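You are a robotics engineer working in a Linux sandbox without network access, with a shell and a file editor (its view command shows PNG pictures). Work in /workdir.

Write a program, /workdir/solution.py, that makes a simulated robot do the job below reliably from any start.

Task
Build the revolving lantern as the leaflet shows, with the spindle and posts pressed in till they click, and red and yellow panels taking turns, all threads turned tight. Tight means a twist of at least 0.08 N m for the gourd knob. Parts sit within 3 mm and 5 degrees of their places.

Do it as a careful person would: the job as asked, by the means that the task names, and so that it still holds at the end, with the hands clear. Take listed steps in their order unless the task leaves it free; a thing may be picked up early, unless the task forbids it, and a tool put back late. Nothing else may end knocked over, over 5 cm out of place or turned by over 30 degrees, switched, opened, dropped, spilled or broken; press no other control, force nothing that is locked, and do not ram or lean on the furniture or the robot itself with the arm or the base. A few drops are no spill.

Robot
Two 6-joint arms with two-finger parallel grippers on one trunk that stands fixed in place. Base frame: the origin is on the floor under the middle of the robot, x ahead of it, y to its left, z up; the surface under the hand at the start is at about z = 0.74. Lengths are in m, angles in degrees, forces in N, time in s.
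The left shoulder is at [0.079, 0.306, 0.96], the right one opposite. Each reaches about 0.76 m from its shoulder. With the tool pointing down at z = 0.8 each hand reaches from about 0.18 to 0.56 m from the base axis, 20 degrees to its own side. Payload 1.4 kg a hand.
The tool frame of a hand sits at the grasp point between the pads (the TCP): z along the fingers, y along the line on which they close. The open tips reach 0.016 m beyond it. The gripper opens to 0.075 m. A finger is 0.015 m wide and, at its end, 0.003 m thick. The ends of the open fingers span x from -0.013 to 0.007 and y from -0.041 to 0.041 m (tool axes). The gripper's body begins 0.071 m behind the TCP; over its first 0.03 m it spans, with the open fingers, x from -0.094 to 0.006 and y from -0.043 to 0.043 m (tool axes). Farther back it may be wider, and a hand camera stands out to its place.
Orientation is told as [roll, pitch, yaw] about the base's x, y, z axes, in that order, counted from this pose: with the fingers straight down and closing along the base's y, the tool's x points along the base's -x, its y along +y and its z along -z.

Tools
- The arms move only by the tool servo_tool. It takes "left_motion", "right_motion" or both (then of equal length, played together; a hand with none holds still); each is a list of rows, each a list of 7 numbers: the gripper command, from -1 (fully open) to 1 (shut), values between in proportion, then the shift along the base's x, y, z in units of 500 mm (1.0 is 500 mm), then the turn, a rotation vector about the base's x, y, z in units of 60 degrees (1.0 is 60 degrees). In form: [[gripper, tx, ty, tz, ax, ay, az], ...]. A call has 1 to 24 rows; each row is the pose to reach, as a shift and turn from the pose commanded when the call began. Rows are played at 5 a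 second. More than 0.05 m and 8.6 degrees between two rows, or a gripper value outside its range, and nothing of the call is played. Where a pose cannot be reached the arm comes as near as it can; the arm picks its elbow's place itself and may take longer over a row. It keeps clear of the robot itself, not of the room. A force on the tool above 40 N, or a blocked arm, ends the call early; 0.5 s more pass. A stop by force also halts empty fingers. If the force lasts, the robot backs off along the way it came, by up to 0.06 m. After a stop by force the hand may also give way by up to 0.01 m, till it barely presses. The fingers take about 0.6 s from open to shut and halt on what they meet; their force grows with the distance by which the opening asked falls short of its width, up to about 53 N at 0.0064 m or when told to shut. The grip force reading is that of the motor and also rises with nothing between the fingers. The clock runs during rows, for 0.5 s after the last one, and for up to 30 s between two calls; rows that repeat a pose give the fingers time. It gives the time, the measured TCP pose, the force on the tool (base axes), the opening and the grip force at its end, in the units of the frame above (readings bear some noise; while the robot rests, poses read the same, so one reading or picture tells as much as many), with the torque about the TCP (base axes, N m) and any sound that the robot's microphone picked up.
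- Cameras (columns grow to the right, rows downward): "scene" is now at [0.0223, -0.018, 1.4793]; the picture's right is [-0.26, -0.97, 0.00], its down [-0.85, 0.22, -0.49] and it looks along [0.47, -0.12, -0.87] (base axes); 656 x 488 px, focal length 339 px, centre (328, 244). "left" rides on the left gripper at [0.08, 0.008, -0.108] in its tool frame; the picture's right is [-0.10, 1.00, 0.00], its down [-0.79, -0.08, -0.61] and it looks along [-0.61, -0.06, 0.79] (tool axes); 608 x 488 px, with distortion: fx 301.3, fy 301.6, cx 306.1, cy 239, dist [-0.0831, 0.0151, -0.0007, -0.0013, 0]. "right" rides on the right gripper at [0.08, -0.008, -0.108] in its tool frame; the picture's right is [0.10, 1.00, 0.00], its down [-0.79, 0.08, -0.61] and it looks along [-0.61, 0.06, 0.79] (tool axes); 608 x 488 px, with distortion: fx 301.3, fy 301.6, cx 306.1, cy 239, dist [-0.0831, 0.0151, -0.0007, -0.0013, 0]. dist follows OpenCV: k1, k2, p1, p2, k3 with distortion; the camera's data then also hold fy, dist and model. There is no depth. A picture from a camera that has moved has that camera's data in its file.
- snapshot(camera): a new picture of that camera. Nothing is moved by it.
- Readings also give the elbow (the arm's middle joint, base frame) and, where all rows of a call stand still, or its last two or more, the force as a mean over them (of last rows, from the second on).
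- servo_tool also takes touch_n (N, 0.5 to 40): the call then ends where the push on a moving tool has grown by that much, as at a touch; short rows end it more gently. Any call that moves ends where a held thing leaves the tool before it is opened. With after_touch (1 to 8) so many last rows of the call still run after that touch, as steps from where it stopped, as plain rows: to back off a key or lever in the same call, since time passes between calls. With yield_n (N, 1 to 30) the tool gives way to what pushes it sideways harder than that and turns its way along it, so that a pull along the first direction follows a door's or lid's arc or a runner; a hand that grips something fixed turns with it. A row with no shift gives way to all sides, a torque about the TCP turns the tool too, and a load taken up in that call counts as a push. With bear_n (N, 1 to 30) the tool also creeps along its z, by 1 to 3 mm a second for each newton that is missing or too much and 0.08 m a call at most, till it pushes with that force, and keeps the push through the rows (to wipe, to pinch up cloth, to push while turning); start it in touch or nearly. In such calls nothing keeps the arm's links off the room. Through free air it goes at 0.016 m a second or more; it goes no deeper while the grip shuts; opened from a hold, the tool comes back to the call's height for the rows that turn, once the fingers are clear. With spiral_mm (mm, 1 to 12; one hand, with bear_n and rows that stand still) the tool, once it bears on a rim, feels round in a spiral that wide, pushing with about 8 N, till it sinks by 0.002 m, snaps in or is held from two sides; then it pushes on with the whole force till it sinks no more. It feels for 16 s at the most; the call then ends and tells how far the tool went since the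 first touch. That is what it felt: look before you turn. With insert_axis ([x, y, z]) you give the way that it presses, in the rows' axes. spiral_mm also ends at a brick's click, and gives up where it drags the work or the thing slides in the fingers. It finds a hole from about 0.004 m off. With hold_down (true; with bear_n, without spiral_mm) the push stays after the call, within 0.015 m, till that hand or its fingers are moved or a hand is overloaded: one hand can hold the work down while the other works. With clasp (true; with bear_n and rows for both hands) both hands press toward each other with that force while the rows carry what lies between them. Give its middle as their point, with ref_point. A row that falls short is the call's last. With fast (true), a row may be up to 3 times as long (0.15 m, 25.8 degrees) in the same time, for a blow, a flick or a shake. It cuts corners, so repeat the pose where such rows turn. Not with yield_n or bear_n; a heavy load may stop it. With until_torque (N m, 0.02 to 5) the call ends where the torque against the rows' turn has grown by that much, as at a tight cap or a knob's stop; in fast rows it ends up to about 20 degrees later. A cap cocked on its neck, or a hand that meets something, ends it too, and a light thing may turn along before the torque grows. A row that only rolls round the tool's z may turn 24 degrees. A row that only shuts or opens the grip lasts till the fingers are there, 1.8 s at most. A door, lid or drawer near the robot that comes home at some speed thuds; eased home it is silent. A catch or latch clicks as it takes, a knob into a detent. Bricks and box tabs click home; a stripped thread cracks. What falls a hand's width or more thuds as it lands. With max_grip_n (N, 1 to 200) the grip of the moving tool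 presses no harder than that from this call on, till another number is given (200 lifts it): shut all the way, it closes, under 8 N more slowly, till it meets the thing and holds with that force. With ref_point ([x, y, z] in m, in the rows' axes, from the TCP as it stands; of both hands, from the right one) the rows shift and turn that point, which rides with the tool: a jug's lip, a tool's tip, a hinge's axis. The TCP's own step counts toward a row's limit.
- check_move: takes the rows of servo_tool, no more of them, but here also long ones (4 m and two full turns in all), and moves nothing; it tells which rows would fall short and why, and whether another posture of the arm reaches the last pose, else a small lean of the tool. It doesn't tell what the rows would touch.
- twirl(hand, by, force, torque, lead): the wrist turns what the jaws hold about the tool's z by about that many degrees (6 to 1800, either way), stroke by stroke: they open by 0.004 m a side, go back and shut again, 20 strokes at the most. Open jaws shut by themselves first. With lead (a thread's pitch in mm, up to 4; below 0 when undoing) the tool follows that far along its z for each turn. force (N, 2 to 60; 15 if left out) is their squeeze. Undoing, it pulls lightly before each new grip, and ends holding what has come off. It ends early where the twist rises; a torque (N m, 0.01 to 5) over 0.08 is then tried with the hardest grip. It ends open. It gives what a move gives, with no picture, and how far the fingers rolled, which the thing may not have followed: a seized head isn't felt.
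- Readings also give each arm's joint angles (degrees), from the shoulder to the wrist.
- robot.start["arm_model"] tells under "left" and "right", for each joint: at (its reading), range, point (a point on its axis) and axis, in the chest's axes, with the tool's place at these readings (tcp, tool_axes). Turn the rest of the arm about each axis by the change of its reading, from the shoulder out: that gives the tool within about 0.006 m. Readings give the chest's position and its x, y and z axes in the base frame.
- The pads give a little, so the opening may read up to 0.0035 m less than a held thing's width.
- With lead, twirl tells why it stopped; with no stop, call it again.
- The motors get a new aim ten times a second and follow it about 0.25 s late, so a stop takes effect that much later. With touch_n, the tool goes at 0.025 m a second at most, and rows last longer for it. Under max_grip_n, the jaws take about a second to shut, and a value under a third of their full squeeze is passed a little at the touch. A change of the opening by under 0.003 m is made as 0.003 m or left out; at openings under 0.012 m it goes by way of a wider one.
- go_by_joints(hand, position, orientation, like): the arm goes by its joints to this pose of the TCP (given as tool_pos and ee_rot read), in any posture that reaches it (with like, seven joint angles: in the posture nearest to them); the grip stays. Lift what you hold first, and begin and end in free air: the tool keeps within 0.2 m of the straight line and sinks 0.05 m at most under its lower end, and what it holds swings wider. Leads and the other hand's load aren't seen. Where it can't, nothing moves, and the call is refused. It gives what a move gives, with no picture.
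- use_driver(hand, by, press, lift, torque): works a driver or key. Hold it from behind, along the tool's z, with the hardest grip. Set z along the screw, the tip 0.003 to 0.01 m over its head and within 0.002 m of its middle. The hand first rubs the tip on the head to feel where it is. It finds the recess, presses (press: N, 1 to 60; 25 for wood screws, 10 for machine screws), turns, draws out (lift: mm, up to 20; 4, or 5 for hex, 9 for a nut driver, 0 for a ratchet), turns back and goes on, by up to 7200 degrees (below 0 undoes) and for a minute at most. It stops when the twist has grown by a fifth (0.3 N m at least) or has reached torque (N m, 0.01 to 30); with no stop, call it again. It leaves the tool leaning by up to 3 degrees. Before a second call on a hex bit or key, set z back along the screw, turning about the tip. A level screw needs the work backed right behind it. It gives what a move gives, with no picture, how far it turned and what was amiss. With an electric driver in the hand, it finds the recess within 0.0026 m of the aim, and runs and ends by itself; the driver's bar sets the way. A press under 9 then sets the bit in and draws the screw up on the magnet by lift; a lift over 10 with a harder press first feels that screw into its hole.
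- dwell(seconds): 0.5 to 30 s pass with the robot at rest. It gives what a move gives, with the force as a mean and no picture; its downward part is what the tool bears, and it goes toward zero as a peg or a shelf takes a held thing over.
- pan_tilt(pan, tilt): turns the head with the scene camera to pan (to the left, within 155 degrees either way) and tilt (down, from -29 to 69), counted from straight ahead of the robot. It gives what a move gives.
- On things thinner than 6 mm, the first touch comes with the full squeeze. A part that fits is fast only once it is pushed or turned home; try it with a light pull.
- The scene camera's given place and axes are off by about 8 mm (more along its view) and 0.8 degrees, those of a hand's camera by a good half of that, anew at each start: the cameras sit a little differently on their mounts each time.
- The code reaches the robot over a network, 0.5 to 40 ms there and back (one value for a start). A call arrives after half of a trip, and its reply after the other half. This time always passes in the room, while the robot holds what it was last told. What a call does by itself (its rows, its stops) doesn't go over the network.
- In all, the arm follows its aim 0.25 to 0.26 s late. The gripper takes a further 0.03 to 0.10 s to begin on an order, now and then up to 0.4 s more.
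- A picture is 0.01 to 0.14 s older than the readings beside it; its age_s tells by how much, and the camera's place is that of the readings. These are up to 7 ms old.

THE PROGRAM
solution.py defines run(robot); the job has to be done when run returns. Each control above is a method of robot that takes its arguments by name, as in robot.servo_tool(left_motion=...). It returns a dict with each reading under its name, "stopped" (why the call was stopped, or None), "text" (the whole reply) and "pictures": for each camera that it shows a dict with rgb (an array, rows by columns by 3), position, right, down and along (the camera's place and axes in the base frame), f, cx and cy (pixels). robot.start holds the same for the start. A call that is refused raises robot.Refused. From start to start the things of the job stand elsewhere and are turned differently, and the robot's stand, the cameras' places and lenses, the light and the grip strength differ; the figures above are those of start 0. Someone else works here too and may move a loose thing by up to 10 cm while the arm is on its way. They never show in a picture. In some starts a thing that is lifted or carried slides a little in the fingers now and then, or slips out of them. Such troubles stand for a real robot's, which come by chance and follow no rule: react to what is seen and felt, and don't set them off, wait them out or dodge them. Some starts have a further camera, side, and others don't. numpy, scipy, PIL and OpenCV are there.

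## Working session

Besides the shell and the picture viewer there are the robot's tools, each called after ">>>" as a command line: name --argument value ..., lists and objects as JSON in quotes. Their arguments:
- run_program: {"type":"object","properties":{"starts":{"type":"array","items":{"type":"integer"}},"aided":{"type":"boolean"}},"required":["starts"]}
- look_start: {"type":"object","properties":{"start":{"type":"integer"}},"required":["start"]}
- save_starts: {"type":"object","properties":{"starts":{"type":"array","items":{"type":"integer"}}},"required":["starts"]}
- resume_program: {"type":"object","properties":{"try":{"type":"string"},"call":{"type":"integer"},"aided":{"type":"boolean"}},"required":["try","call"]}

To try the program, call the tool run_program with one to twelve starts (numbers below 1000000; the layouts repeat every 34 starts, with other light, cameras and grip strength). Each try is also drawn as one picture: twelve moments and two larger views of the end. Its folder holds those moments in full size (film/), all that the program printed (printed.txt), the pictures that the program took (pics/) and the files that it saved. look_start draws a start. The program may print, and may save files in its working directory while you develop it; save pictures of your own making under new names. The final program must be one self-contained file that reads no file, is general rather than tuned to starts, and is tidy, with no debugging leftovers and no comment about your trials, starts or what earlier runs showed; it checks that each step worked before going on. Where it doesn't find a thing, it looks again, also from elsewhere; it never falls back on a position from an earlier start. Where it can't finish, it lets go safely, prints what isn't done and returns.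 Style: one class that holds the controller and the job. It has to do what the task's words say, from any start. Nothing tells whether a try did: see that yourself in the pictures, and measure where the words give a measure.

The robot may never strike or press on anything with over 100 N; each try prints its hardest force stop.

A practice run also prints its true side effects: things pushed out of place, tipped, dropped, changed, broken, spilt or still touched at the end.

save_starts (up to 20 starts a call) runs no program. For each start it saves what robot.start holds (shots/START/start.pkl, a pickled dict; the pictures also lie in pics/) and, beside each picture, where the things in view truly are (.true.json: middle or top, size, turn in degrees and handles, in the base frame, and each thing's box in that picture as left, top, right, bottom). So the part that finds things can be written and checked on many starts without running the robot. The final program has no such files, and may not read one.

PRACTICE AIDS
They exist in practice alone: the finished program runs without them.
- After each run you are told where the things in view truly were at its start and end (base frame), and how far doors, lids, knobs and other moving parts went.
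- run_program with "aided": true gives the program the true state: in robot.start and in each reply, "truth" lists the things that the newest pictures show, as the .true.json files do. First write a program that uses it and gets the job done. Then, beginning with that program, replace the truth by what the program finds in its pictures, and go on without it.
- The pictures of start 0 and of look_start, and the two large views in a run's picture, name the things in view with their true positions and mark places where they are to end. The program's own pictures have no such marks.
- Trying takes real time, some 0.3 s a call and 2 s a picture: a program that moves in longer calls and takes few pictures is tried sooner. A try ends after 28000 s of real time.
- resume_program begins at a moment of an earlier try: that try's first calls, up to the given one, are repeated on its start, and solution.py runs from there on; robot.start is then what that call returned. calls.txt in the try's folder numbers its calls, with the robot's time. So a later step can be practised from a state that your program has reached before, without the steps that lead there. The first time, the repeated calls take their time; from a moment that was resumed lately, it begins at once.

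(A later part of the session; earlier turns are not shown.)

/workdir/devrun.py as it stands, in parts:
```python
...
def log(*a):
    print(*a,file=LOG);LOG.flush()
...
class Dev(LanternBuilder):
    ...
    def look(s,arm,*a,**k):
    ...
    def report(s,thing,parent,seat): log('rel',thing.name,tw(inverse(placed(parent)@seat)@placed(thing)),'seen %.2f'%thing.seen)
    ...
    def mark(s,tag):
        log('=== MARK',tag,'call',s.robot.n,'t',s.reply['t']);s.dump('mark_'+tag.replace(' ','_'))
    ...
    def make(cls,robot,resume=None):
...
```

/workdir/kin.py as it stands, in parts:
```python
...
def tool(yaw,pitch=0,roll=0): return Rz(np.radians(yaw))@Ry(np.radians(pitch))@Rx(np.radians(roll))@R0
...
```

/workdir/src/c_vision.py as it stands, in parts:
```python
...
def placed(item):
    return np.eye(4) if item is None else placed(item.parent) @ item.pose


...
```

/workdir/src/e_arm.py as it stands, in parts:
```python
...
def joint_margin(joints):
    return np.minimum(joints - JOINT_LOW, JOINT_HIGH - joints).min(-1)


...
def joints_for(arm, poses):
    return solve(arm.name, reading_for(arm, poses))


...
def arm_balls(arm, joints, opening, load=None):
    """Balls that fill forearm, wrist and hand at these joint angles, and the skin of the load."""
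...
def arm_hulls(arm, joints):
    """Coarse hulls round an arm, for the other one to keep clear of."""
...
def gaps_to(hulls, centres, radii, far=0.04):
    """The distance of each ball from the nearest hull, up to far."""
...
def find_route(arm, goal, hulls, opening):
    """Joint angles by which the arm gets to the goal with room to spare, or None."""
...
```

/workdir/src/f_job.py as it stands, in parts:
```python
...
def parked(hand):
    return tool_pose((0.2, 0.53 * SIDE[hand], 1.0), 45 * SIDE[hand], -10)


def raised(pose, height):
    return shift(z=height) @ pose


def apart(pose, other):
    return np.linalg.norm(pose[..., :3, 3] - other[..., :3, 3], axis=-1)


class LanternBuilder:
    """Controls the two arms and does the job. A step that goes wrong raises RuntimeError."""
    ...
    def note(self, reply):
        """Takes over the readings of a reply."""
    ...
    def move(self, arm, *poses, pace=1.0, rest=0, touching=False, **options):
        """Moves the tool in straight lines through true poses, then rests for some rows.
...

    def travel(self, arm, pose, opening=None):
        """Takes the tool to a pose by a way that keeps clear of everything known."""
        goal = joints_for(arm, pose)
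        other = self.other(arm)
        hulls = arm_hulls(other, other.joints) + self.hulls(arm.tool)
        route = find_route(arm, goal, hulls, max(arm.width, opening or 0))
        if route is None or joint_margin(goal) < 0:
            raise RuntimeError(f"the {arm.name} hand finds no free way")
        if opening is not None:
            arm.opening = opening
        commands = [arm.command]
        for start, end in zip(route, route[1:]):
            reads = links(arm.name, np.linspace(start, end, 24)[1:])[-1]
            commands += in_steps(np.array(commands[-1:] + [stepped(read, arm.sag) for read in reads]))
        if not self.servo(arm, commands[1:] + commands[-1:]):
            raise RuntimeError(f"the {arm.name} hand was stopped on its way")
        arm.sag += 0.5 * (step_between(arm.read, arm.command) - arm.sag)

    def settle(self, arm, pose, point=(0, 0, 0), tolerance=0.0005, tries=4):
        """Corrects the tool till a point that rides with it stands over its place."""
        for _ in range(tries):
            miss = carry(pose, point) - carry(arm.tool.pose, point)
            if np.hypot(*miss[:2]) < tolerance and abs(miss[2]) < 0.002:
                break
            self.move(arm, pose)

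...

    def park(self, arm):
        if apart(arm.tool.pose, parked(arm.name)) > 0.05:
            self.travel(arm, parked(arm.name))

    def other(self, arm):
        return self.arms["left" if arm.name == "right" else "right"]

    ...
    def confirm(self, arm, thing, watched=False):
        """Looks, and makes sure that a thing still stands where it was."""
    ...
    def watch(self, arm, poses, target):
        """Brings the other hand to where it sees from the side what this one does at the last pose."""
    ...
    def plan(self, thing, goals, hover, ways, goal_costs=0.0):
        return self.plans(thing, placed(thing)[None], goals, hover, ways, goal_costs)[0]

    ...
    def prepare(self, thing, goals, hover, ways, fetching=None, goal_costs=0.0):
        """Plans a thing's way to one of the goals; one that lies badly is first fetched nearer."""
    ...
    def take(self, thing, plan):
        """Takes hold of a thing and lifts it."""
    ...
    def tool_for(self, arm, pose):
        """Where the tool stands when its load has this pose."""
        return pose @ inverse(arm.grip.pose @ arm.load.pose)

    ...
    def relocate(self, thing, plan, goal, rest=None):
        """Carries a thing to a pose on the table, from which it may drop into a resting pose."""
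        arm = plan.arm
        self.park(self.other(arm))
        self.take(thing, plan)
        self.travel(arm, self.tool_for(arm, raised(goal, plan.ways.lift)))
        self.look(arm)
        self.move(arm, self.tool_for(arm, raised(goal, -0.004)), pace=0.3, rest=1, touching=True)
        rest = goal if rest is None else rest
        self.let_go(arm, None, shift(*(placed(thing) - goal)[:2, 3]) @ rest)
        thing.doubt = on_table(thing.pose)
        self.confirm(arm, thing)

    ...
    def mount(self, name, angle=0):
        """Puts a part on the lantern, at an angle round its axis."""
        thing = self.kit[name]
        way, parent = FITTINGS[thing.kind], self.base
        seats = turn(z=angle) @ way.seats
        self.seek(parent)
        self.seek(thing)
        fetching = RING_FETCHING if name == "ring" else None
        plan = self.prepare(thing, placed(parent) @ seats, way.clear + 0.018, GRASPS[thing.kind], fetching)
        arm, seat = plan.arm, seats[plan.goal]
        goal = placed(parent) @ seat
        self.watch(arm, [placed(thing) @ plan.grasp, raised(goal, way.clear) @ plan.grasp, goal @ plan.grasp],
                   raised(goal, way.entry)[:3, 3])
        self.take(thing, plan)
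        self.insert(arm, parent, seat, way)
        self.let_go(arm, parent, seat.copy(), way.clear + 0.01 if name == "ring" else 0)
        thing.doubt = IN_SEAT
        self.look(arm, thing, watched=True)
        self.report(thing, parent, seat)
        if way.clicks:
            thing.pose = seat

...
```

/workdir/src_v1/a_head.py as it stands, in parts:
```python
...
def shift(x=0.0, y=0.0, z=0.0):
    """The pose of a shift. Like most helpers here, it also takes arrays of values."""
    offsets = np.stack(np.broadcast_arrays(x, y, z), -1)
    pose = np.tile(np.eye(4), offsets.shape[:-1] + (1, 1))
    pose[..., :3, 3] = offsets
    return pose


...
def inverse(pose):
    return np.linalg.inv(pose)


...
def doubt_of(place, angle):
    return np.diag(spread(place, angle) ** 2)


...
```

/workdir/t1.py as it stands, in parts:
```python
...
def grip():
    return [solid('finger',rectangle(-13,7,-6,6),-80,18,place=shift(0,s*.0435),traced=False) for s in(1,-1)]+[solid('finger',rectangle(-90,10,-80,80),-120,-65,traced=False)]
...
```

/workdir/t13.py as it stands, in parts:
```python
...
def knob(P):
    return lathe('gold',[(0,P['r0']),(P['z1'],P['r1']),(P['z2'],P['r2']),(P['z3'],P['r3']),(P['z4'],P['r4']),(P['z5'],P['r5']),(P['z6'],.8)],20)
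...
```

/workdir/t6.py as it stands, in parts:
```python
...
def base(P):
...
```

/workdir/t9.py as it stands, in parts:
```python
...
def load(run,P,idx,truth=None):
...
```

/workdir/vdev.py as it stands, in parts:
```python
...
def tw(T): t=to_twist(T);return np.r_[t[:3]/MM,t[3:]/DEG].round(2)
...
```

>>> resume_program --try "014_start5" --call 295 --aided true

```text
start 5: the program ran to its end; ended at 298 s after 1 calls; force stops 0; side effects: none; picture: runs/017_start5/film.png
truly, at the start (base frame, m): lantern base middle [0.36, -0.05, 0.756], turned -90.0 degrees; candle ring middle [0.35, -0.508, 0.756], turned 12.0 degrees; paper rotor middle [0.349, -0.254, 0.778], turned 176.0 degrees; red lantern panel middle [0.46, -0.222, 0.81], turned 0.0 degrees; yellow lantern panel middle [0.46, -0.306, 0.81], turned 0.0 degrees; red lantern panel middle [0.46, -0.26, 0.81], turned 0.0 degrees; yellow lantern panel middle [0.46, -0.348, 0.81], turned 0.0 degrees; red lantern panel middle [0.46, -0.386, 0.81], turned 0.0 degrees; yellow lantern panel middle [0.46, -0.428, 0.81], turned 0.0 degrees; lantern crown middle [0.275, 0.251, 0.762], turned -101.0 degrees; lantern spindle middle [0.465, 0.11, 0.806], turned -90.0 degrees; grooved post middle [0.465, 0.35, 0.824], turned -90.0 degrees; grooved post middle [0.465, 0.31, 0.824], turned -90.0 degrees; grooved post middle [0.465, 0.27, 0.824], turned -90.0 degrees; grooved post middle [0.465, 0.23, 0.824], turned -90.0 degrees; grooved post middle [0.465, 0.19, 0.824], turned -90.0 degrees
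truly, at the end (base frame, m): lantern base middle [0.304, -0.069, 0.756], turned -78.0 degrees; candle ring middle [0.304, -0.068, 0.775], turned 42.0 degrees; paper rotor middle [0.305, -0.069, 0.857], turned 129.0 degrees; red lantern panel middle [0.33, 0.005, 0.835], turned -18.0 degrees; yellow lantern panel middle [0.46, -0.306, 0.81], turned 0.0 degrees; red lantern panel middle [0.46, -0.26, 0.81], turned 0.0 degrees; yellow lantern panel middle [0.46, -0.348, 0.81], turned 0.0 degrees; red lantern panel middle [0.46, -0.386, 0.81], turned 0.0 degrees; yellow lantern panel middle [0.46, -0.428, 0.81], turned 0.0 degrees; lantern crown middle [0.275, 0.251, 0.762], turned -101.0 degrees; lantern spindle middle [0.304, -0.069, 0.822], turned -154.0 degrees; grooved post middle [0.39, -0.097, 0.837], turned -138.0 degrees; grooved post middle [0.323, -0.157, 0.837], turned -80.0 degrees; grooved post middle [0.237, -0.129, 0.837], turned -79.0 degrees; grooved post middle [0.219, -0.041, 0.837], turned -79.0 degrees; grooved post middle [0.286, 0.019, 0.837], turned -78.0 degrees
^^^^^^^^^^^^^^^^^^^^^^^^^^
  File "/workdir/src/f_job.py", line 182, in travel
    raise RuntimeError(f"the {arm.name} hand was stopped on its way")
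RuntimeError: the left hand was stopped on its way
```

```bash
cd /workdir && head -3 runs/017*/log.txt | cut -c1-420; cat > t25.py <<'E'
from vdev import *
d=pickle.load(open(glob.glob('runs/014*/mark_panel_1_*.pkl')[0],'rb'));b=LanternBuilder.__new__(LanternBuilder);vars(b).update(d['state'])
L,R=b.arms['left'],b.arms['right']
b.reply={}
class Rb:
    def servo_tool(s,**k):
        print(np.array(k['left_motion'])[:,1:]*np.r_[500,500,500,60,60,60]);raise SystemExit
b.robot=Rb()
print(tw(inverse(L.read)@L.tool.pose),tw(inverse(R.read)@R.tool.pose),L.sag,R.sag)
b.mount('panel 2',150)
E
python t25.py
```

```text
PLAN panel 2 1 0.0s cost 2.1 right [ 467.19 -241.99  859.29    0.24  -25.      0.69] [237.   -73.5  883.26  22.22 -17.87 100.57]
  #296 t298.1  l 5rows g75 d[ -30.8 -142.9    2.5] r[  0.5  -0.1 -19.5] -> [350.2 161.7 990.6] F[-4.0, -1.5, -2.1] M[0.08, -0.01, 0.03] w74.8  {'left hand out of reach, approached as far as the arm can': 'row 1 (row 1: the arm would meet the other arm; short by 0.033 m and 5.0 degrees)'}
Traceback (most recent call last):
[18.68  8.67 -7.68  1.79  1.01 -1.68] [ 4.01 23.43 -4.31 -2.03 -2.06  1.13] [[ 0.001 -0.     0.001]
 [-0.022 -0.139 -0.065]] [[ 0.001  0.001  0.002]
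 [-0.03  -0.46   0.089]]
[[  -1.829  -36.768    1.294    0.367    0.125   -5.212]
 [  -7.466  -73.161    2.29     0.445    0.039  -10.188]
 [ -17.236 -108.682    2.679    0.486   -0.051  -14.933]
 [ -30.804 -142.935    2.543    0.494   -0.141  -19.48 ]
 [ -30.804 -142.935    2.543    0.494   -0.141  -19.48 ]]
```

```bash
cd /workdir && python - <<'E'
p='src/f_job.py';s=open(p).read()
old=s[s.index('        goal = joints_for(arm, pose)\n        other = self.other(arm)\n'):s.index('        if opening is not None:\n            arm.opening = opening')]
new='''        goal, other, width = joints_for(arm, pose), self.other(arm), max(arm.width, opening or 0)

        def free_route():
            hulls = arm_hulls(other, other.joints)
            if gaps_to(hulls, *arm_balls(arm, goal, width, arm.load)).min() > 0:
                return find_route(arm, goal, hulls + self.hulls(arm.tool), width)

        route = free_route()
        if route is None and not makes_way:
            self.park(other, makes_way=True)
            route = free_route()
        if route is None or joint_margin(goal) < 0:
            raise RuntimeError(f"the {arm.name} hand finds no free way")
'''
s=s.replace(old,new)
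s=s.replace('''    def travel(self, arm, pose, opening=None):
        """Takes the tool to a pose by a way that keeps clear of everything known."""''','''    def travel(self, arm, pose, opening=None, makes_way=False):
        """Takes the tool to a pose by a way that keeps clear of everything known.

        If the other arm is in the way, it is parked first, unless this one makes way for it.
        """''')
s=s.replace('''    def park(self, arm):
        if apart(arm.tool.pose, parked(arm.name)) > 0.05:
            self.travel(arm, parked(arm.name))''','''    def park(self, arm, makes_way=False):
        if apart(arm.tool.pose, parked(arm.name)) > 0.05:
            self.travel(arm, parked(arm.name), makes_way=makes_way)''')
s=s.replace('''        self.watch(arm, [placed(thing) @ plan.grasp, raised(goal, way.clear) @ plan.grasp, goal @ plan.grasp],
                   raised(goal, way.entry)[:3, 3])
        self.take(thing, plan)
''','''        self.take(thing, plan)
        self.watch(arm, [arm.tool.pose, raised(goal, way.clear) @ plan.grasp, goal @ plan.grasp],
                   raised(goal, way.entry)[:3, 3])
''')
open(p,'w').write(s)
E
```

```text
(no output)
```

>>> resume_program --try "014_start5" --call 295 --aided true

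```text
start 5: the program ran to its end; ended at 481 s after 176 calls; force stops 0; side effects: none; picture: runs/018_start5/film.png
truly, at the start (base frame, m): lantern base middle [0.36, -0.05, 0.756], turned -90.0 degrees; candle ring middle [0.35, -0.508, 0.756], turned 12.0 degrees; paper rotor middle [0.349, -0.254, 0.778], turned 176.0 degrees; red lantern panel middle [0.46, -0.222, 0.81], turned 0.0 degrees; yellow lantern panel middle [0.46, -0.306, 0.81], turned 0.0 degrees; red lantern panel middle [0.46, -0.26, 0.81], turned 0.0 degrees; yellow lantern panel middle [0.46, -0.348, 0.81], turned 0.0 degrees; red lantern panel middle [0.46, -0.386, 0.81], turned 0.0 degrees; yellow lantern panel middle [0.46, -0.428, 0.81], turned 0.0 degrees; lantern crown middle [0.275, 0.251, 0.762], turned -101.0 degrees; lantern spindle middle [0.465, 0.11, 0.806], turned -90.0 degrees; grooved post middle [0.465, 0.35, 0.824], turned -90.0 degrees; grooved post middle [0.465, 0.31, 0.824], turned -90.0 degrees; grooved post middle [0.465, 0.27, 0.824], turned -90.0 degrees; grooved post middle [0.465, 0.23, 0.824], turned -90.0 degrees; grooved post middle [0.465, 0.19, 0.824], turned -90.0 degrees
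truly, at the end (base frame, m): lantern base middle [0.304, -0.069, 0.756], turned -78.0 degrees; candle ring middle [0.304, -0.068, 0.775], turned 42.0 degrees; paper rotor middle [0.305, -0.069, 0.857], turned 129.0 degrees; red lantern panel middle [0.33, 0.005, 0.835], turned -18.0 degrees; yellow lantern panel middle [0.253, -0.011, 0.835], turned 42.0 degrees; red lantern panel middle [0.229, -0.085, 0.835], turned 102.0 degrees; yellow lantern panel middle [0.28, -0.143, 0.835], turned -18.0 degrees; red lantern panel middle [0.357, -0.127, 0.835], turned 42.0 degrees; yellow lantern panel middle [0.381, -0.054, 0.835], turned 102.0 degrees; lantern crown middle [0.305, -0.068, 0.923], turned -78.0 degrees; lantern spindle middle [0.304, -0.069, 0.822], turned -154.0 degrees; grooved post middle [0.39, -0.097, 0.837], turned -138.0 degrees; grooved post middle [0.323, -0.157, 0.837], turned -80.0 degrees; grooved post middle [0.237, -0.129, 0.837], turned -79.0 degrees; grooved post middle [0.219, -0.041, 0.837], turned -79.0 degrees; grooved post middle [0.286, 0.019, 0.837], turned -78.0 degrees
```

```bash
cd /workdir; grep -v "^  #" runs/018*/log.txt | cut -c1-130 | grep -v LOOK; sed -n '/PLAN crown/,$p' runs/018*/log.txt | cut -c1-210
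```

```text
PLAN panel 2 1 0.0s cost 2.1 right [ 467.19 -241.99  859.29    0.24  -25.      0.69] [237.   -73.5  883.26  22.22 -17.87 100.57]
rel panel 2 [  2.01  -0.01 119.29  -0.16  -0.41   0.26] seen 0.70
rel panel 2 [ 2.94 -0.45  0.07 -0.21 -0.79  0.2 ] seen 0.70
rel panel 2 [-0.16  1.12 -0.41  0.23  0.03  0.09] seen 0.86
=== MARK panel 2 call 323 t 327.3
PLAN panel 5 1 0.0s cost 1.3 right [ 470.23 -369.06  859.1     0.32  -25.      1.09] [ 360.76 -111.77  883.36    9.17  -23.82   41
rel panel 5 [  0.44   0.02 119.73   0.15  -0.19  -0.01] seen 0.85
rel panel 5 [ 2.58  1.23  0.09  0.16 -0.69  0.04] seen 0.85
rel panel 5 [-0.15  0.98  0.2   0.41  0.08  0.53] seen 0.69
=== MARK panel 5 call 349 t 354.9
PLAN panel 3 1 0.0s cost 1.3 right [ 466.7  -285.15  859.2     0.28  -25.01    0.82] [256.42   2.98 883.14   9.21 -23.82  41.96]
rel panel 3 [  0.93  -0.57 120.    -0.06  -0.16  -0.06] seen 0.76
rel panel 3 [ 1.41  0.05  0.82  0.01 -0.43 -0.01] seen 0.76
rel panel 3 [ 0.18 -0.09  0.24 -0.32  0.17 -0.04] seen 0.76
=== MARK panel 3 call 376 t 379.9
PLAN panel 4 1 0.0s cost 2.1 right [ 467.07 -327.07  859.12    0.19  -25.01    0.45] [ 284.96 -124.46  883.34   -3.89  -24.84  -17
rel panel 4 [  0.98  -0.14 118.91  -0.    -0.05  -0.19] seen 0.89
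rel panel 4 [ 0.73  1.35 -0.18  0.1  -0.06 -0.15] seen 0.89
rel panel 4 [-0.04 -1.87 -0.73  0.12  0.57 -3.36] seen 0.66
=== MARK panel 4 call 402 t 404.4
PLAN panel 6 1 0.0s cost 4.5 right [ 469.76 -411.13  858.11    0.33  -40.01    0.65] [388.86 -39.   882.39  35.49 -28.52  97.79]
rel panel 6 [  1.43   0.19 122.21  -0.06  -0.12   0.05] seen 0.80
rel panel 6 [ 1.2  -0.27  1.15 -0.27 -0.24 -0.03] seen 0.80
rel panel 6 [-0.07  0.07  0.04 -0.3   0.35  0.22] seen 0.74
=== MARK panel 6 call 429 t 430.8
PLAN crown 1 0.1s cost 0.7 left [276.89 268.12 767.7   -4.8   -9.23 -54.78] [310.03 -51.64 927.58  -2.94  -9.78 -32.65]
rel crown [ 0.54  1.12  7.12 -0.13 -0.05 -0.02] seen 0.74
rel crown [ 0.07  0.4   0.28 -0.46  0.04 -0.07] seen 0.74
rel crown [ 0.28  0.29  0.54  0.02 -0.06  0.01] seen 0.74
=== MARK crown call 452 t 453.7
FIND knob True 1.5s seen 0.99/58 [ 259.16 -406.21  754.     42.17   82.65  -42.17]
PLAN knob 1 0.1s cost 5.2 right [ 269.05 -419.85  761.85   20.26   39.7   -51.43] [ 237.97 -532.42  758.85  -30.65  -39.95  -70.5 
=== MARK stood call 471 t 481.0
PLAN crown 1 0.1s cost 0.7 left [276.89 268.12 767.7   -4.8   -9.23 -54.78] [310.03 -51.64 927.58  -2.94  -9.78 -32.65]
  #430 t433.3  l 7rows g56 d[ -39.1   33.1 -217. ] r[27.3 19.8 -0.5] -> [276.4 247.5 815.9] F[0.4, 0.2, 1.3] M[-0.02, -0.01, -0.03] w55.6  
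LOOK #431 left 0.33s tool[-0.68  0.7  -0.04 -0.09 -0.17 -0.01]  all 0.86 base:0.78/67(2.2) crown:0.85/1176(0.9) postrack:0.99/164(1.3)
  #432 t434.4  l 1rows g56 d[-2.6  0.5 -5.7] r[ 0.3  0.3 -0.2] -> [273.1 248.3 810. ] F[-0.7, 1.3, 0.7] M[-0.02, 0.0, 0.01] w55.6  
  #433 t435.3  l 2rows g56 d[ -0.4  -0.7 -34.9] r[-0.1 -0.2  0.1] -> [272.8 248.  775.6] F[0.1, 0.2, 0.5] M[-0.01, 0.02, 0.0] w55.6  
LOOK #434 left 0.34s tool[-0.22  0.16 -0.53 -0.11 -0.05  0.02]  all 0.82 base:0.67/27(0.2) crown:0.81/1359(0.0) postrack:0.99/118(0.2)
  #435 t436.3  l 1rows g56 d[-0.3 -0.4 -3.9] r[0.1 0.2 0.2] -> [270.8 247.2 770.5] F[-2.0, 0.8, 0.4] M[-0.01, 0.01, -0.05] w55.6  
  #436 t437.1  l 1rows g56 d[1.3 0.2 0.9] r[-0.  -0.2 -0.1] -> [273.1 247.  771.7] F[2.2, -1.3, -0.1] M[0.03, 0.01, 0.04] w55.6  
  #437 t438.5  l 1rows g0 d[0. 0. 0.] r[0. 0. 0.] -> [273.1 246.8 771.7] F[-0.5, 0.3, 0.1] M[0.02, -0.02, -0.03] w28.8  
  #438 t439.6  l 3rows g0 d[ 0.4 -0.1 29.7] r[ 0.1  0.  -0.1] -> [270.6 247.9 799.5] F[0.5, 0.6, -0.9] M[-0.01, 0.0, -0.02] w28.8  
  #439 t442.8  r 13rows g75 d[-246.7  -69.8   95.2] r[ -1.7  -3.3 -71.7] -> [ 134.9 -126.  1015.7] F[0.1, 1.3, 1.3] M[0.01, -0.03, 0.0] w74.8  
  #440 t446.9  l 18rows g0 d[  29.2 -332.8  169.5] r[-4.1  1.3 22.1] -> [302.8 -85.3 969.3] F[-0.6, -0.3, -1.7] M[0.0, 0.0, 0.01] w28.8  
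LOOK #442 left 0.58s tool[-1.05 -0.51  0.16  0.09 -0.05 -0.09] grip[-0.19  0.04 -0.05 -0.07  0.14 -0.07] all 0.72 base:0.57/115(2.2) crown:0.74/1835(1.3) postrack:0.99/214(0.5) panelrack:0.91/190(1.8) knob:0.34
  #443 t448.3  l 1rows g0 d[ -1.1   3.1 -10.2] r[ 0.  -0.1 -0.3] -> [301.7 -81.5 952.8] F[2.8, -4.2, 1.2] M[0.03, 0.05, 0.02] w28.8  
LOOK #445 left 0.60s tool[0.13 0.09 0.75 0.01 0.02 0.04] grip[ 0.01 -0.02 -0.   -0.01 -0.   -0.01] all 0.70 base:0.56/129(0.2) crown:0.74/1823(0.8) postrack:0.98/215(0.7) panelrack:0.93/188(0.6) knob:0.34/67(1.
  #446 t449.6  l 1rows g0 d[-0.8 -0.7  1.8] r[-0.9 -0.2  0. ] -> [300.8 -82.4 956.9] F[-0.4, 0.1, -1.1] M[-0.02, -0.01, 0.0] w28.8  
  #447 t450.9  l 4rows g0 d[ -0.2  -0.1 -13.9] r[0.1 0.1 0. ] -> [300.1 -81.2 943.8] F[1.1, -2.2, -0.7] M[0.0, 0.01, 0.02] w28.8  
rel crown [ 0.54  1.12  7.12 -0.13 -0.05 -0.02] seen 0.74
  #448 t451.8  l 2rows g0 d[ -0.1  -0.1 -10.1] r[-0.  0.  0.] -> [300.1 -82.  937. ] F[0.8, -2.5, 0.2] M[0.19, 0.02, -0.02] w28.8  
rel crown [ 0.07  0.4   0.28 -0.46  0.04 -0.07] seen 0.74
  #449 t452.8  l 1rows g56 d[0. 0. 0.] r[0. 0. 0.] -> [300.  -81.9 936.5] F[1.0, -0.6, 0.9] M[0.02, 0.01, 0.03] w56.0  
  #450 t453.7  l 2rows g56 d[ 0.   1.2 49.1] r[-0.6 -0.5 -0. ] -> [299.2 -81.5 987.7] F[-3.1, 5.8, -2.7] M[-0.02, -0.07, -0.04] w56.0  
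LOOK #452 left 0.54s tool[-0.53  0.14 -0.83 -0.01 -0.13 -0.  ]  all 0.73 base:0.62/119(0.4) crown:0.74/1679(0.8) postrack:0.97/224(0.6) panelrack:0.93/194(0.7) knob:0.34/64(1.1)
rel crown [ 0.28  0.29  0.54  0.02 -0.06  0.01] seen 0.74
=== MARK crown call 452 t 453.7
  #453 t458.4  l 18rows g56 d[-104.3  607.8   17.4] r[ 4.2  2.7 78. ] -> [ 195.   526.6 1004.5] F[1.2, 0.3, 1.5] M[-0.03, 0.02, 0.0] w56.0  
  #454 t462.2  r 16rows g75 d[ 142.  -220.5 -146.9] r[ -7.1  47.8 -37.8] -> [ 278.1 -348.5  870.5] F[-1.7, 1.2, 0.6] M[-0.08, 0.01, -0.02] w74.8  
LOOK #455 right 0.22s tool[ 0.42 -0.19  0.14  0.02  0.02 -0.  ]  all 0.65 base:0.71/287(0.8) panelrack:0.98/92(1.8) knob:0.56/87(3.2)
FIND knob True 1.5s seen 0.99/58 [ 259.16 -406.21  754.     42.17   82.65  -42.17]
PLAN knob 1 0.1s cost 5.2 right [ 269.05 -419.85  761.85   20.26   39.7   -51.43] [ 237.97 -532.42  758.85  -30.65  -39.95  -70.5 ]
  #456 t466.3  r 9rows g48 d[-14.4 -85.  -59.6] r[ 20.4  34.6 -44.1] -> [ 262.7 -433.6  809.1] F[-2.3, 2.0, 0.8] M[-0.02, -0.05, 0.03] w47.6  
LOOK #457 right 0.14s tool[-0.52  0.12  0.51  0.07 -0.03 -0.03]  all 0.88 base:0.62/37(2.1) panelrack:0.94/93(2.0) knob:0.95/60(1.1)
  #458 t467.2  r 1rows g48 d[-0.7 -0.7 -4.9] r[ 0.1  0.1 -0.3] -> [ 261.8 -433.9  804.9] F[3.1, -1.5, -1.9] M[0.02, 0.07, 0.01] w47.6  
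  #459 t468.1  r 2rows g48 d[ -0.   -0.1 -31.2] r[-0.1 -0.   0. ] -> [ 261.8 -433.4  775. ] F[-1.7, 0.0, 1.5] M[0.01, -0.03, 0.03] w47.6  
LOOK #460 right 0.13s tool[-0.38 -0.07  0.36 -0.01  0.02  0.01]  all 0.95 panelrack:0.95/58(0.7) knob:0.94/70(0.6)
  #461 t468.9  r 1rows g48 d[ 0.6 -0.8 -3.5] r[-0.1 -0.1  0.1] -> [ 262.1 -433.6  775.4] F[-2.9, 0.8, 3.2] M[-0.1, -0.16, -0.03] w47.6  
  #462 t469.7  r 1rows g48 d[ 0.2 -0.6 -3.3] r[-0.2 -0.3  0. ] -> [ 262.  -433.7  775.8] F[0.5, -1.0, 3.1] M[-0.13, -0.25, -0.13] w47.6  
  #463 t470.4  r 1rows g48 d[ 0.3 -0.5 -3.7] r[-0.4 -0.2 -0.1] -> [ 262.  -433.4  775.4] F[-0.3, -0.8, 6.0] M[-0.32, -0.45, -0.03] w47.6  
  #464 t471.8  r 1rows g0 d[0. 0. 0.] r[0. 0. 0.] -> [ 262.1 -433.8  775. ] F[1.8, -1.2, 3.5] M[-0.13, -0.14, 0.06] w27.2  
  #465 t472.9  r 3rows g0 d[ 0.2 -0.1 30.3] r[ 0.2 -0.1 -0.1] -> [ 264.3 -435.   791.2] F[0.9, -0.2, 0.1] M[0.04, -0.03, 0.01] w27.2  
  #466 t477.7  r 21rows g0 d[ -35.9 -106.4  -10.5] r[-82.2 -36.5 -14.4] -> [ 226.  -541.5  780.9] F[1.0, -1.2, -0.7] M[0.03, 0.02, 0.01] w27.2  
LOOK #467 right 0.10s tool[ 0.  0. -0.  0. -0.  0.] grip[0. 0. 0. 0. 0. 0.] all 0.64 knob:0.64/113(0.0)
  #468 t479.1  r 4rows g0 d[  0.7   0.1 -31.9] r[-0.1 -0.1  0.2] -> [ 228.  -542.1  751.2] F[0.7, 0.4, 1.7] M[0.02, -0.01, 0.03] w27.2  
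  #469 t480.1  r 1rows g48 d[0. 0. 0.] r[0. 0. 0.] -> [ 228.6 -542.6  750.7] F[0.0, 0.2, 0.9] M[0.0, -0.01, 0.03] w48.0  
  #470 t481.0  r 2rows g48 d[ 1.4 -1.4 39.5] r[-0.2  0.1  0.2] -> [ 228.6 -541.   788.6] F[-0.6, 0.3, -2.5] M[-0.04, -0.01, 0.01] w48.0  
LOOK #471 right 0.09s tool[ 0.21 -0.04  0.03  0.    0.03  0.  ]  all 0.68 knob:0.68/127(0.3)
=== MARK stood call 471 t 481.0
```

View /workdir/runs/018_start5/film.png

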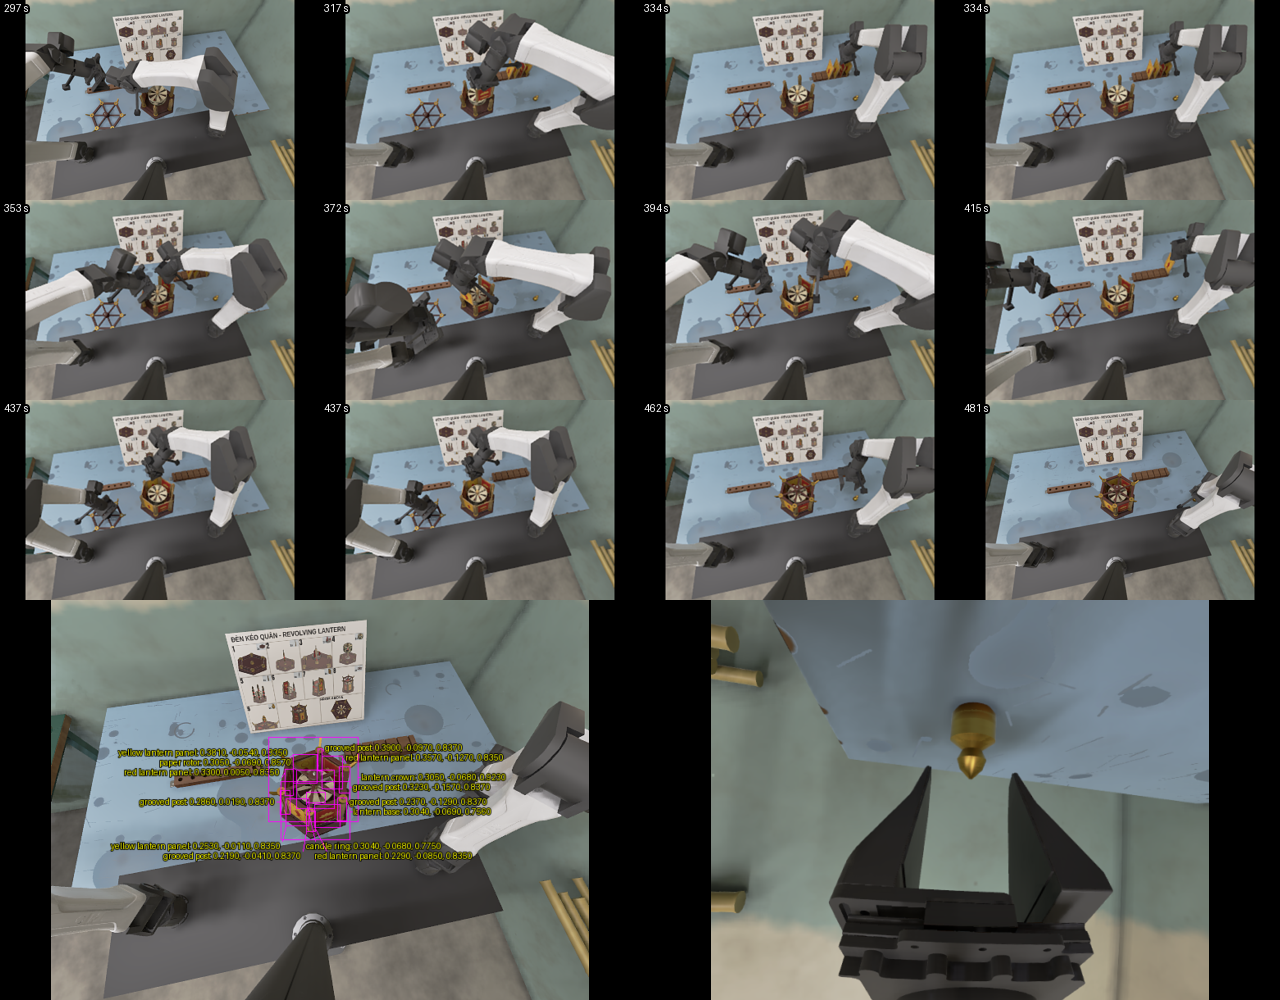

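```bash
cd /workdir && python - <<'E'
from vdev import *
d=pickle.load(open(glob.glob('runs/018*/mark_stood*.pkl')[0],'rb'))
for t in d['truth']: print(t)
d=pickle.load(open(glob.glob('runs/018*/mark_crown*.pkl')[0],'rb'))
for t in d['truth']:
    if 'crown' in str(t) or 'knob' in str(t) or 'base' in str(t): print(t)
E
cat > solution.py <<'E'
exec(open('/workdir/devrun.py').read())
@guarded
def run(robot):
    b=Dev.make(robot,'018*/mark_stood_*.pkl');K=b.kit;knob=K['knob'];crown=K['crown'];base=b.base
    way=FITTINGS['knob'];seats=shift(z=.1597)@way.seats
    plan=b.prepare(knob,placed(base)@seats,.03,GRASPS['knob'])
    arm,seat=plan.arm,seats[plan.goal];goal=placed(base)@seat
    b.take(knob,plan)
    b.watch(arm,[arm.tool.pose,raised(goal,way.clear)@plan.grasp,goal@plan.grasp],raised(goal,way.entry)[:3,3])
    hand_at=lambda h:b.tool_for(arm,raised(placed(base)@seat,h))
    b.travel(arm,hand_at(.03));b.confirm(arm,base,watched=True)
    b.move(arm,hand_at(.019),pace=.5);b.look(arm,crown,watched=True);b.report(knob,base,seat)
    b.settle(arm,hand_at(.015),(arm.grip.pose@knob.pose)[:3,3]);b.report(knob,base,seat)
    b.mark('over')
    for h in (.011,.008,.005,.002,-.001):
        b.move(arm,hand_at(h),pace=.08,touching=True);b.report(knob,base,seat)
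    b.look(arm,watched=True);b.report(knob,base,seat);log([t for t in b.robot.truth if 'knob' in str(t)])
    log(arm.joints)
    b.mark('down')
E
```

```text
{'name': 'lantern base', 'centre': [0.304, -0.069, 0.756], 'size': [0.232, 0.201, 0.033], 'yaw': -78.0, 'tilt': 0, 'foot_top_z': [0.74, 0.773]}
{'name': 'candle ring', 'centre': [0.304, -0.068, 0.775], 'size': [0.056, 0.056, 0.032], 'yaw': 42.0, 'tilt': 0, 'foot_top_z': [0.759, 0.791]}
{'name': 'paper rotor', 'centre': [0.305, -0.069, 0.857], 'size': [0.104, 0.104, 0.077], 'yaw': 129.0, 'tilt': 0, 'foot_top_z': [0.818, 0.895]}
{'name': 'red lantern panel', 'centre': [0.33, 0.005, 0.835], 'size': [0.078, 0.003, 0.124], 'yaw': -18.0, 'tilt': 0, 'foot_top_z': [0.773, 0.897]}
{'name': 'red lantern panel', 'centre': [0.229, -0.085, 0.835], 'size': [0.078, 0.003, 0.124], 'yaw': 102.0, 'tilt': 0, 'foot_top_z': [0.773, 0.897]}
{'name': 'yellow lantern panel', 'centre': [0.28, -0.143, 0.835], 'size': [0.078, 0.003, 0.124], 'yaw': -18.0, 'tilt': 0, 'foot_top_z': [0.773, 0.897]}
{'name': 'red lantern panel', 'centre': [0.357, -0.127, 0.835], 'size': [0.078, 0.003, 0.124], 'yaw': 42.0, 'tilt': 0, 'foot_top_z': [0.773, 0.897]}
{'name': 'yellow lantern panel', 'centre': [0.381, -0.054, 0.835], 'size': [0.078, 0.003, 0.124], 'yaw': 102.0, 'tilt': 0, 'foot_top_z': [0.773, 0.897]}
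{'name': 'lantern crown', 'centre': [0.305, -0.068, 0.923], 'size': [0.24, 0.211, 0.044], 'yaw': -78.0, 'tilt': 0, 'foot_top_z': [0.901, 0.945]}
{'name': 'lantern spindle', 'centre': [0.304, -0.069, 0.822], 'size': [0.012, 0.012, 0.125], 'yaw': -154.0, 'tilt': 0, 'foot_top_z': [0.759, 0.884]}
{'name': 'grooved post', 'centre': [0.39, -0.097, 0.837], 'size': [0.018, 0.021, 0.156], 'yaw': -138.0, 'tilt': 0, 'foot_top_z': [0.759, 0.915]}
{'name': 'grooved post', 'centre': [0.323, -0.157, 0.837], 'size': [0.018, 0.021, 0.156], 'yaw': -80.0, 'tilt': 0, 'foot_top_z': [0.759, 0.915]}
{'name': 'grooved post', 'centre': [0.237, -0.129, 0.837], 'size': [0.018, 0.021, 0.156], 'yaw': -79.0, 'tilt': 0, 'foot_top_z': [0.759, 0.915]}
{'name': 'grooved post', 'centre': [0.219, -0.041, 0.837], 'size': [0.018, 0.021, 0.156], 'yaw': -79.0, 'tilt': 0, 'foot_top_z': [0.759, 0.915]}
{'name': 'grooved post', 'centre': [0.286, 0.019, 0.837], 'size': [0.018, 0.021, 0.156], 'yaw': -78.0, 'tilt': 0, 'foot_top_z': [0.759, 0.915]}
{'name': 'grooved post', 'centre': [0.372, -0.009, 0.837], 'size': [0.018, 0.021, 0.156], 'yaw': -80.0, 'tilt': 0, 'foot_top_z': [0.759, 0.915]}
{'name': 'lantern base', 'centre': [0.304, -0.069, 0.756], 'size': [0.232, 0.201, 0.033], 'yaw': -78.0, 'tilt': 0, 'foot_top_z': [0.74, 0.773]}
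{'name': 'lantern crown', 'centre': [0.305, -0.068, 0.923], 'size': [0.24, 0.211, 0.044], 'yaw': -78.0, 'tilt': 0, 'foot_top_z': [0.901, 0.945]}
```

>>> resume_program --try "018_start5" --call 471 --aided true

```text
start 5: the program ran to its end; ended at 509 s after 28 calls; force stops 0; side effects: lantern knob is still touched; picture: runs/019_start5/film.png
truly, at the start (base frame, m): lantern base middle [0.36, -0.05, 0.756], turned -90.0 degrees; candle ring middle [0.35, -0.508, 0.756], turned 12.0 degrees; paper rotor middle [0.349, -0.254, 0.778], turned 176.0 degrees; red lantern panel middle [0.46, -0.222, 0.81], turned 0.0 degrees; yellow lantern panel middle [0.46, -0.306, 0.81], turned 0.0 degrees; red lantern panel middle [0.46, -0.26, 0.81], turned 0.0 degrees; yellow lantern panel middle [0.46, -0.348, 0.81], turned 0.0 degrees; red lantern panel middle [0.46, -0.386, 0.81], turned 0.0 degrees; yellow lantern panel middle [0.46, -0.428, 0.81], turned 0.0 degrees; lantern crown middle [0.275, 0.251, 0.762], turned -101.0 degrees; lantern spindle middle [0.465, 0.11, 0.806], turned -90.0 degrees; grooved post middle [0.465, 0.35, 0.824], turned -90.0 degrees; grooved post middle [0.465, 0.31, 0.824], turned -90.0 degrees; grooved post middle [0.465, 0.27, 0.824], turned -90.0 degrees; grooved post middle [0.465, 0.23, 0.824], turned -90.0 degrees; grooved post middle [0.465, 0.19, 0.824], turned -90.0 degrees
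truly, at the end (base frame, m): lantern base middle [0.304, -0.069, 0.756], turned -78.0 degrees; candle ring middle [0.304, -0.068, 0.775], turned 42.0 degrees; paper rotor middle [0.305, -0.069, 0.857], turned 129.0 degrees; red lantern panel middle [0.33, 0.005, 0.835], turned -18.0 degrees; yellow lantern panel middle [0.253, -0.011, 0.835], turned 42.0 degrees; red lantern panel middle [0.229, -0.085, 0.835], turned 102.0 degrees; yellow lantern panel middle [0.28, -0.143, 0.835], turned -18.0 degrees; red lantern panel middle [0.357, -0.127, 0.835], turned 42.0 degrees; yellow lantern panel middle [0.381, -0.054, 0.835], turned 102.0 degrees; lantern crown middle [0.305, -0.069, 0.923], turned -78.0 degrees; lantern spindle middle [0.304, -0.069, 0.822], turned -154.0 degrees; grooved post middle [0.39, -0.097, 0.837], turned -138.0 degrees; grooved post middle [0.323, -0.157, 0.837], turned -80.0 degrees; grooved post middle [0.237, -0.129, 0.837], turned -79.0 degrees; grooved post middle [0.219, -0.041, 0.837], turned -79.0 degrees; grooved post middle [0.286, 0.019, 0.837], turned -78.0 degrees
```

```bash
cd /workdir; cat runs/019*/log.txt | cut -c1-210; python show.py 019 "[499]" "s=4,at='knob',cols=2,m=50"
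```

```text
PLAN knob 1 0.0s cost 4.0 right [ 240.39 -541.22  762.     -0.      0.    -59.97] [312.63 -50.23 954.88  -0.08   0.08 117.41]
  #472 t484.8  r 16rows g50 d[ 2.2 -9.1 23.9] r[44.5 16.9 12.8] -> [ 231.9 -553.2  815.7] F[-0.2, -0.4, 0.2] M[-0.01, 0.02, 0.0] w51.2  
LOOK #473 right 0.12s tool[ 0.17  0.08  0.28 -0.01  0.02 -0.  ]  all 0.77 knob:0.77/101(1.6)
  #474 t485.6  r 1rows g50 d[-0.3 -0.4 -7.2] r[0.1 0.  0. ] -> [ 232.3 -553.4  808.2] F[1.2, 0.2, 0.8] M[0.03, 0.02, 0.02] w51.2  
  #475 t486.4  r 1rows g50 d[-1.   0.9 -1. ] r[ 0.2  0.1 -0. ] -> [ 230.6 -551.   806.7] F[-1.2, 1.4, -0.3] M[0.01, -0.04, 0.04] w51.2  
  #476 t487.3  r 2rows g50 d[ -0.1  -1.2 -40.7] r[-0.2 -0.3 -0. ] -> [ 230.9 -554.1  766.2] F[-0.5, 0.8, 0.6] M[0.03, 0.05, -0.01] w51.2  
LOOK #477 right 0.10s tool[-0.05  0.01  0.59 -0.01  0.02 -0.01]  all 0.76 knob:0.76/146(0.4)
  #478 t488.1  r 1rows g50 d[-0.6  1.6 -2.5] r[-0.   0.1 -0.1] -> [ 231.4 -552.3  764.4] F[-0.7, -0.6, 0.7] M[0.06, 0.04, 0.02] w51.2  
  #479 t488.8  r 1rows g50 d[-0.9  0.1 -0.6] r[ 0.1  0.2 -0.2] -> [ 230.  -552.   764.1] F[0.7, 0.1, 1.1] M[-0.02, -0.03, -0.02] w51.2  
  #480 t489.8  r 1rows g0 d[0. 0. 0.] r[0. 0. 0.] -> [ 229.4 -551.3  763.3] F[0.9, -1.2, 1.3] M[-0.04, 0.0, 0.01] w26.4  
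  #481 t490.9  r 3rows g0 d[-0.3  0.9 29.1] r[ 0.2 -0.1 -0.3] -> [ 228.3 -548.5  789.5] F[0.8, 0.1, -0.5] M[0.0, 0.0, -0.01] w26.4  
  #482 t495.1  l 18rows g75 d[ 133.8 -394.3   51.2] r[ -12.   -37.1 -126.3] -> [ 330.9  131.7 1054.7] F[0.3, 1.1, -1.4] M[0.0, -0.04, 0.0] w74.8  
  #483 t500.4  r 24rows g0 d[ 82.5 474.3 195.6] r[  6.2  -2.9 178.1] -> [310.7 -78.1 987.1] F[0.8, 1.0, -0.8] M[0.02, -0.09, -0.07] w26.4  
  #484 t501.1  r 1rows g0 d[0. 0. 0.] r[0. 0. 0.] -> [310.2 -77.  986.8] F[0.1, -0.4, -0.3] M[0.03, 0.0, -0.06] w26.4  
LOOK #486 right 0.52s tool[ 0.51 -0.78  0.2   0.09 -0.02  0.01] grip[ 0.91  0.2  -1.93  0.07 -0.4  -0.01] all 0.71 base:0.69/199(2.3) postrack:0.91/137(0.4) panelrack:0.90/49(2.2) knob:0.66/151(2.2)
  #487 t502.4  r 1rows g0 d[ -2.4   0.6 -13.2] r[-0.4  0.1 -0.1] -> [308.2 -76.6 974.3] F[1.3, 1.4, 0.6] M[-0.02, 0.0, 0.02] w26.4  
LOOK #489 right 0.63s tool[ 0.27 -0.   -0.07 -0.07  0.04  0.04] grip[-0.22  0.12 -0.01  0.12 -2.82 -0.  ] all 0.72 base:0.70/194(0.2) crown:0.69/1501(0.5) postrack:0.89/140(0.8) panelrack:0.92/48(0.6) knob:0.73
rel knob [ 0.59  0.75 20.3  -2.34 -1.14 -0.17] seen 0.73
  #490 t503.7  r 1rows g0 d[ 0.4  1.1 -4.9] r[-2.5 -1.1  0.3] -> [307.4 -74.5 968.6] F[0.0, -1.2, 0.0] M[-0.02, 0.07, -0.01] w26.4  
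  #491 t504.6  r 1rows g0 d[ 1.  -0.6  0.5] r[-0.  -0.2 -0.2] -> [309.1 -75.7 968.7] F[0.7, 2.9, 0.7] M[-0.01, 0.06, 0.08] w26.4  
  #492 t505.3  r 1rows g0 d[-0.4  0.4  0.4] r[-0.  -0.   0.2] -> [308.5 -74.9 969.2] F[-0.8, -2.3, -1.1] M[-0.06, -0.03, 0.01] w26.4  
rel knob [ 0.19 -0.33 14.95 -0.09 -0.15 -0.08] seen 0.73
=== MARK over call 492 t 505.3
  #493 t506.2  r 2rows g0 d[ 0.1 -0.3 -4. ] r[-0.1 -0.1  0.1] -> [309.3 -75.  966.6] F[-0.2, 0.4, 0.5] M[0.01, -0.01, -0.02] w26.4  
rel knob [-0.68 -0.27 12.39 -0.13 -0.06 -0.07] seen 0.73
  #494 t507.0  r 1rows g0 d[-0.  0. -3.] r[-0. -0.  0.] -> [309.1 -74.9 963.3] F[-2.2, -0.3, 1.8] M[0.0, -0.11, 0.01] w26.4  
rel knob [-0.51 -0.35  9.09 -0.14 -0.07 -0.07] seen 0.73
  #495 t507.7  r 1rows g0 d[-0.  0. -3.] r[-0. -0.  0.] -> [308.3 -74.5 961.7] F[3.4, 2.9, 2.3] M[-0.02, 0.34, -0.03] w26.4  
rel knob [ 0.29 -0.67  7.48  0.03  0.03  0.12] seen 0.73
  #496 t508.4  r 1rows g0 d[-0.  0. -3.] r[-0. -0.  0.] -> [308.2 -74.7 961.4] F[3.1, 2.8, 4.2] M[-0.18, 0.37, -0.01] w26.4  
rel knob [ 0.32 -0.57  7.26 -0.29  0.19  0.14] seen 0.73
  #497 t509.1  r 1rows g0 d[-0.  0. -3.] r[-0. -0.  0.] -> [308.6 -75.2 961. ] F[2.0, 3.6, 7.4] M[-0.1, 0.32, 0.0] w26.4  
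rel knob [-0.15 -0.1   6.89 -0.34  0.28  0.04] seen 0.73
LOOK #499 right 0.60s tool[-0.17  0.11 -0.53 -0.05  0.1  -0.03] grip[ 0.24 -0.06  0.38  0.02 -3.56  0.01] all 0.71 base:0.75/225(0.4) postrack:0.86/145(1.0) panelrack:0.90/48(0.8) knob:0.76/124(1.3)
rel knob [ 0.93 -1.36  7.15 -3.32 -1.48  0.19] seen 0.76
[]
[ 49.629  19.78   86.048  77.185  91.045 -67.899]
=== MARK down call 499 t 509.1
```

View /workdir/v/m.png

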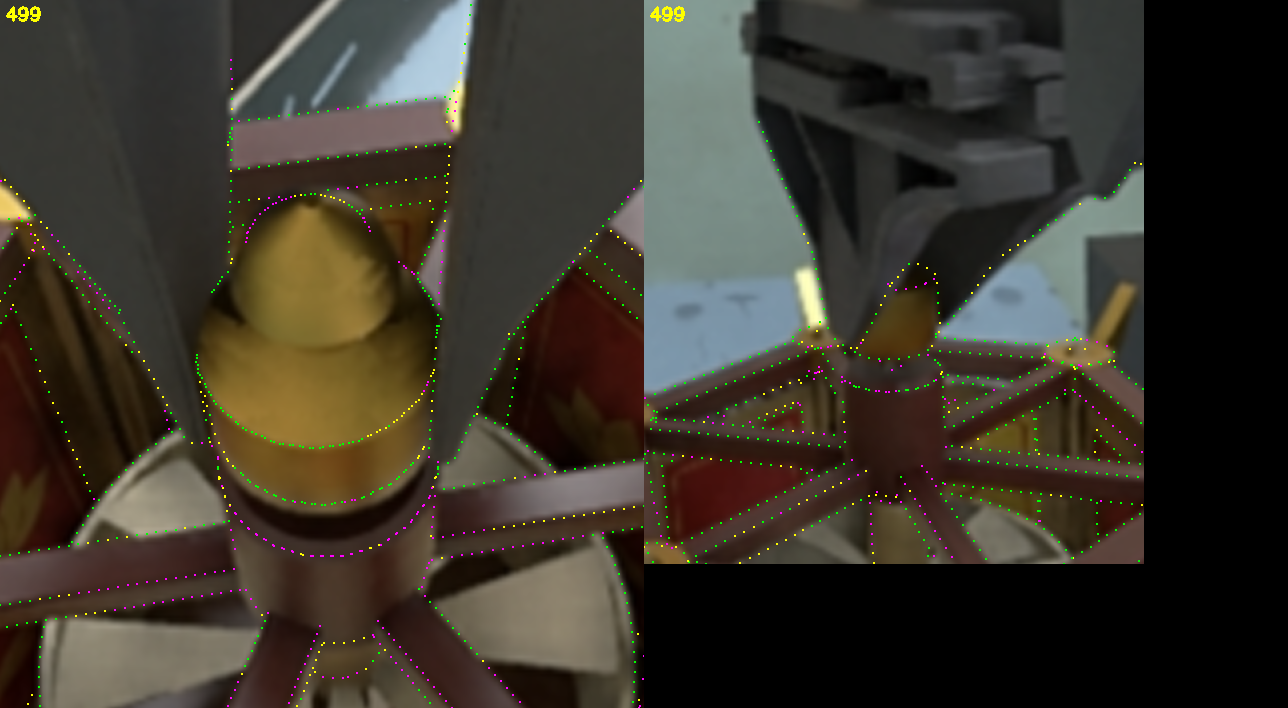

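```bash
cd /workdir && cat > solution.py <<'E'
exec(open('/workdir/devrun.py').read())
@guarded
def run(robot):
    b=Dev.make(robot,'018*/mark_stood_*.pkl');K=b.kit;knob=K['knob'];crown=K['crown'];base=b.base
    way=FITTINGS['knob'];seats=shift(z=.1597)@way.seats
    plan=b.prepare(knob,placed(base)@seats,.03,GRASPS['knob'])
    arm,seat=plan.arm,seats[plan.goal];goal=placed(base)@seat
    arm.grip.doubt=doubt_of([2,.3,2],[.3,.3,.3])
    b.take(knob,plan)
    b.watch(arm,[arm.tool.pose,raised(goal,way.clear)@plan.grasp,goal@plan.grasp],raised(goal,way.entry)[:3,3])
    hand_at=lambda h:b.tool_for(arm,raised(placed(base)@seat,h))
    b.travel(arm,hand_at(.03));b.confirm(arm,base,watched=True)
    b.move(arm,hand_at(.019),pace=.5);b.look(arm,crown,watched=True);b.report(knob,base,seat)
    b.settle(arm,hand_at(.015),(arm.grip.pose@knob.pose)[:3,3]);b.report(knob,base,seat)
    b.move(arm,hand_at(.004),pace=.08,touching=True);b.report(knob,base,seat)
    b.look(arm,watched=True);b.report(knob,base,seat)
    b.park(b.other(arm))
    for k in range(3):
        r=b.note(b.robot.twirl(hand=arm.name,by=360,force=15,torque=.15,lead=1.0));log(r['text'][:700]);log(arm.joints)
        arm.command,arm.sag=arm.read,np.zeros((2,3))
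        if arm.load is not None: knob.parent,knob.pose,arm.load=base,raised(seat,.005),None
        knob.doubt=doubt_of([.5,.5,3],.3)
        b.look(arm,knob);b.report(knob,base,seat);log('tool',tw(inverse(placed(base)@seat)@arm.tool.pose@FINGERS_DOWN),'base',tw(base.pose))
    b.mark('twirled')
E
```

```text
(no output)
```

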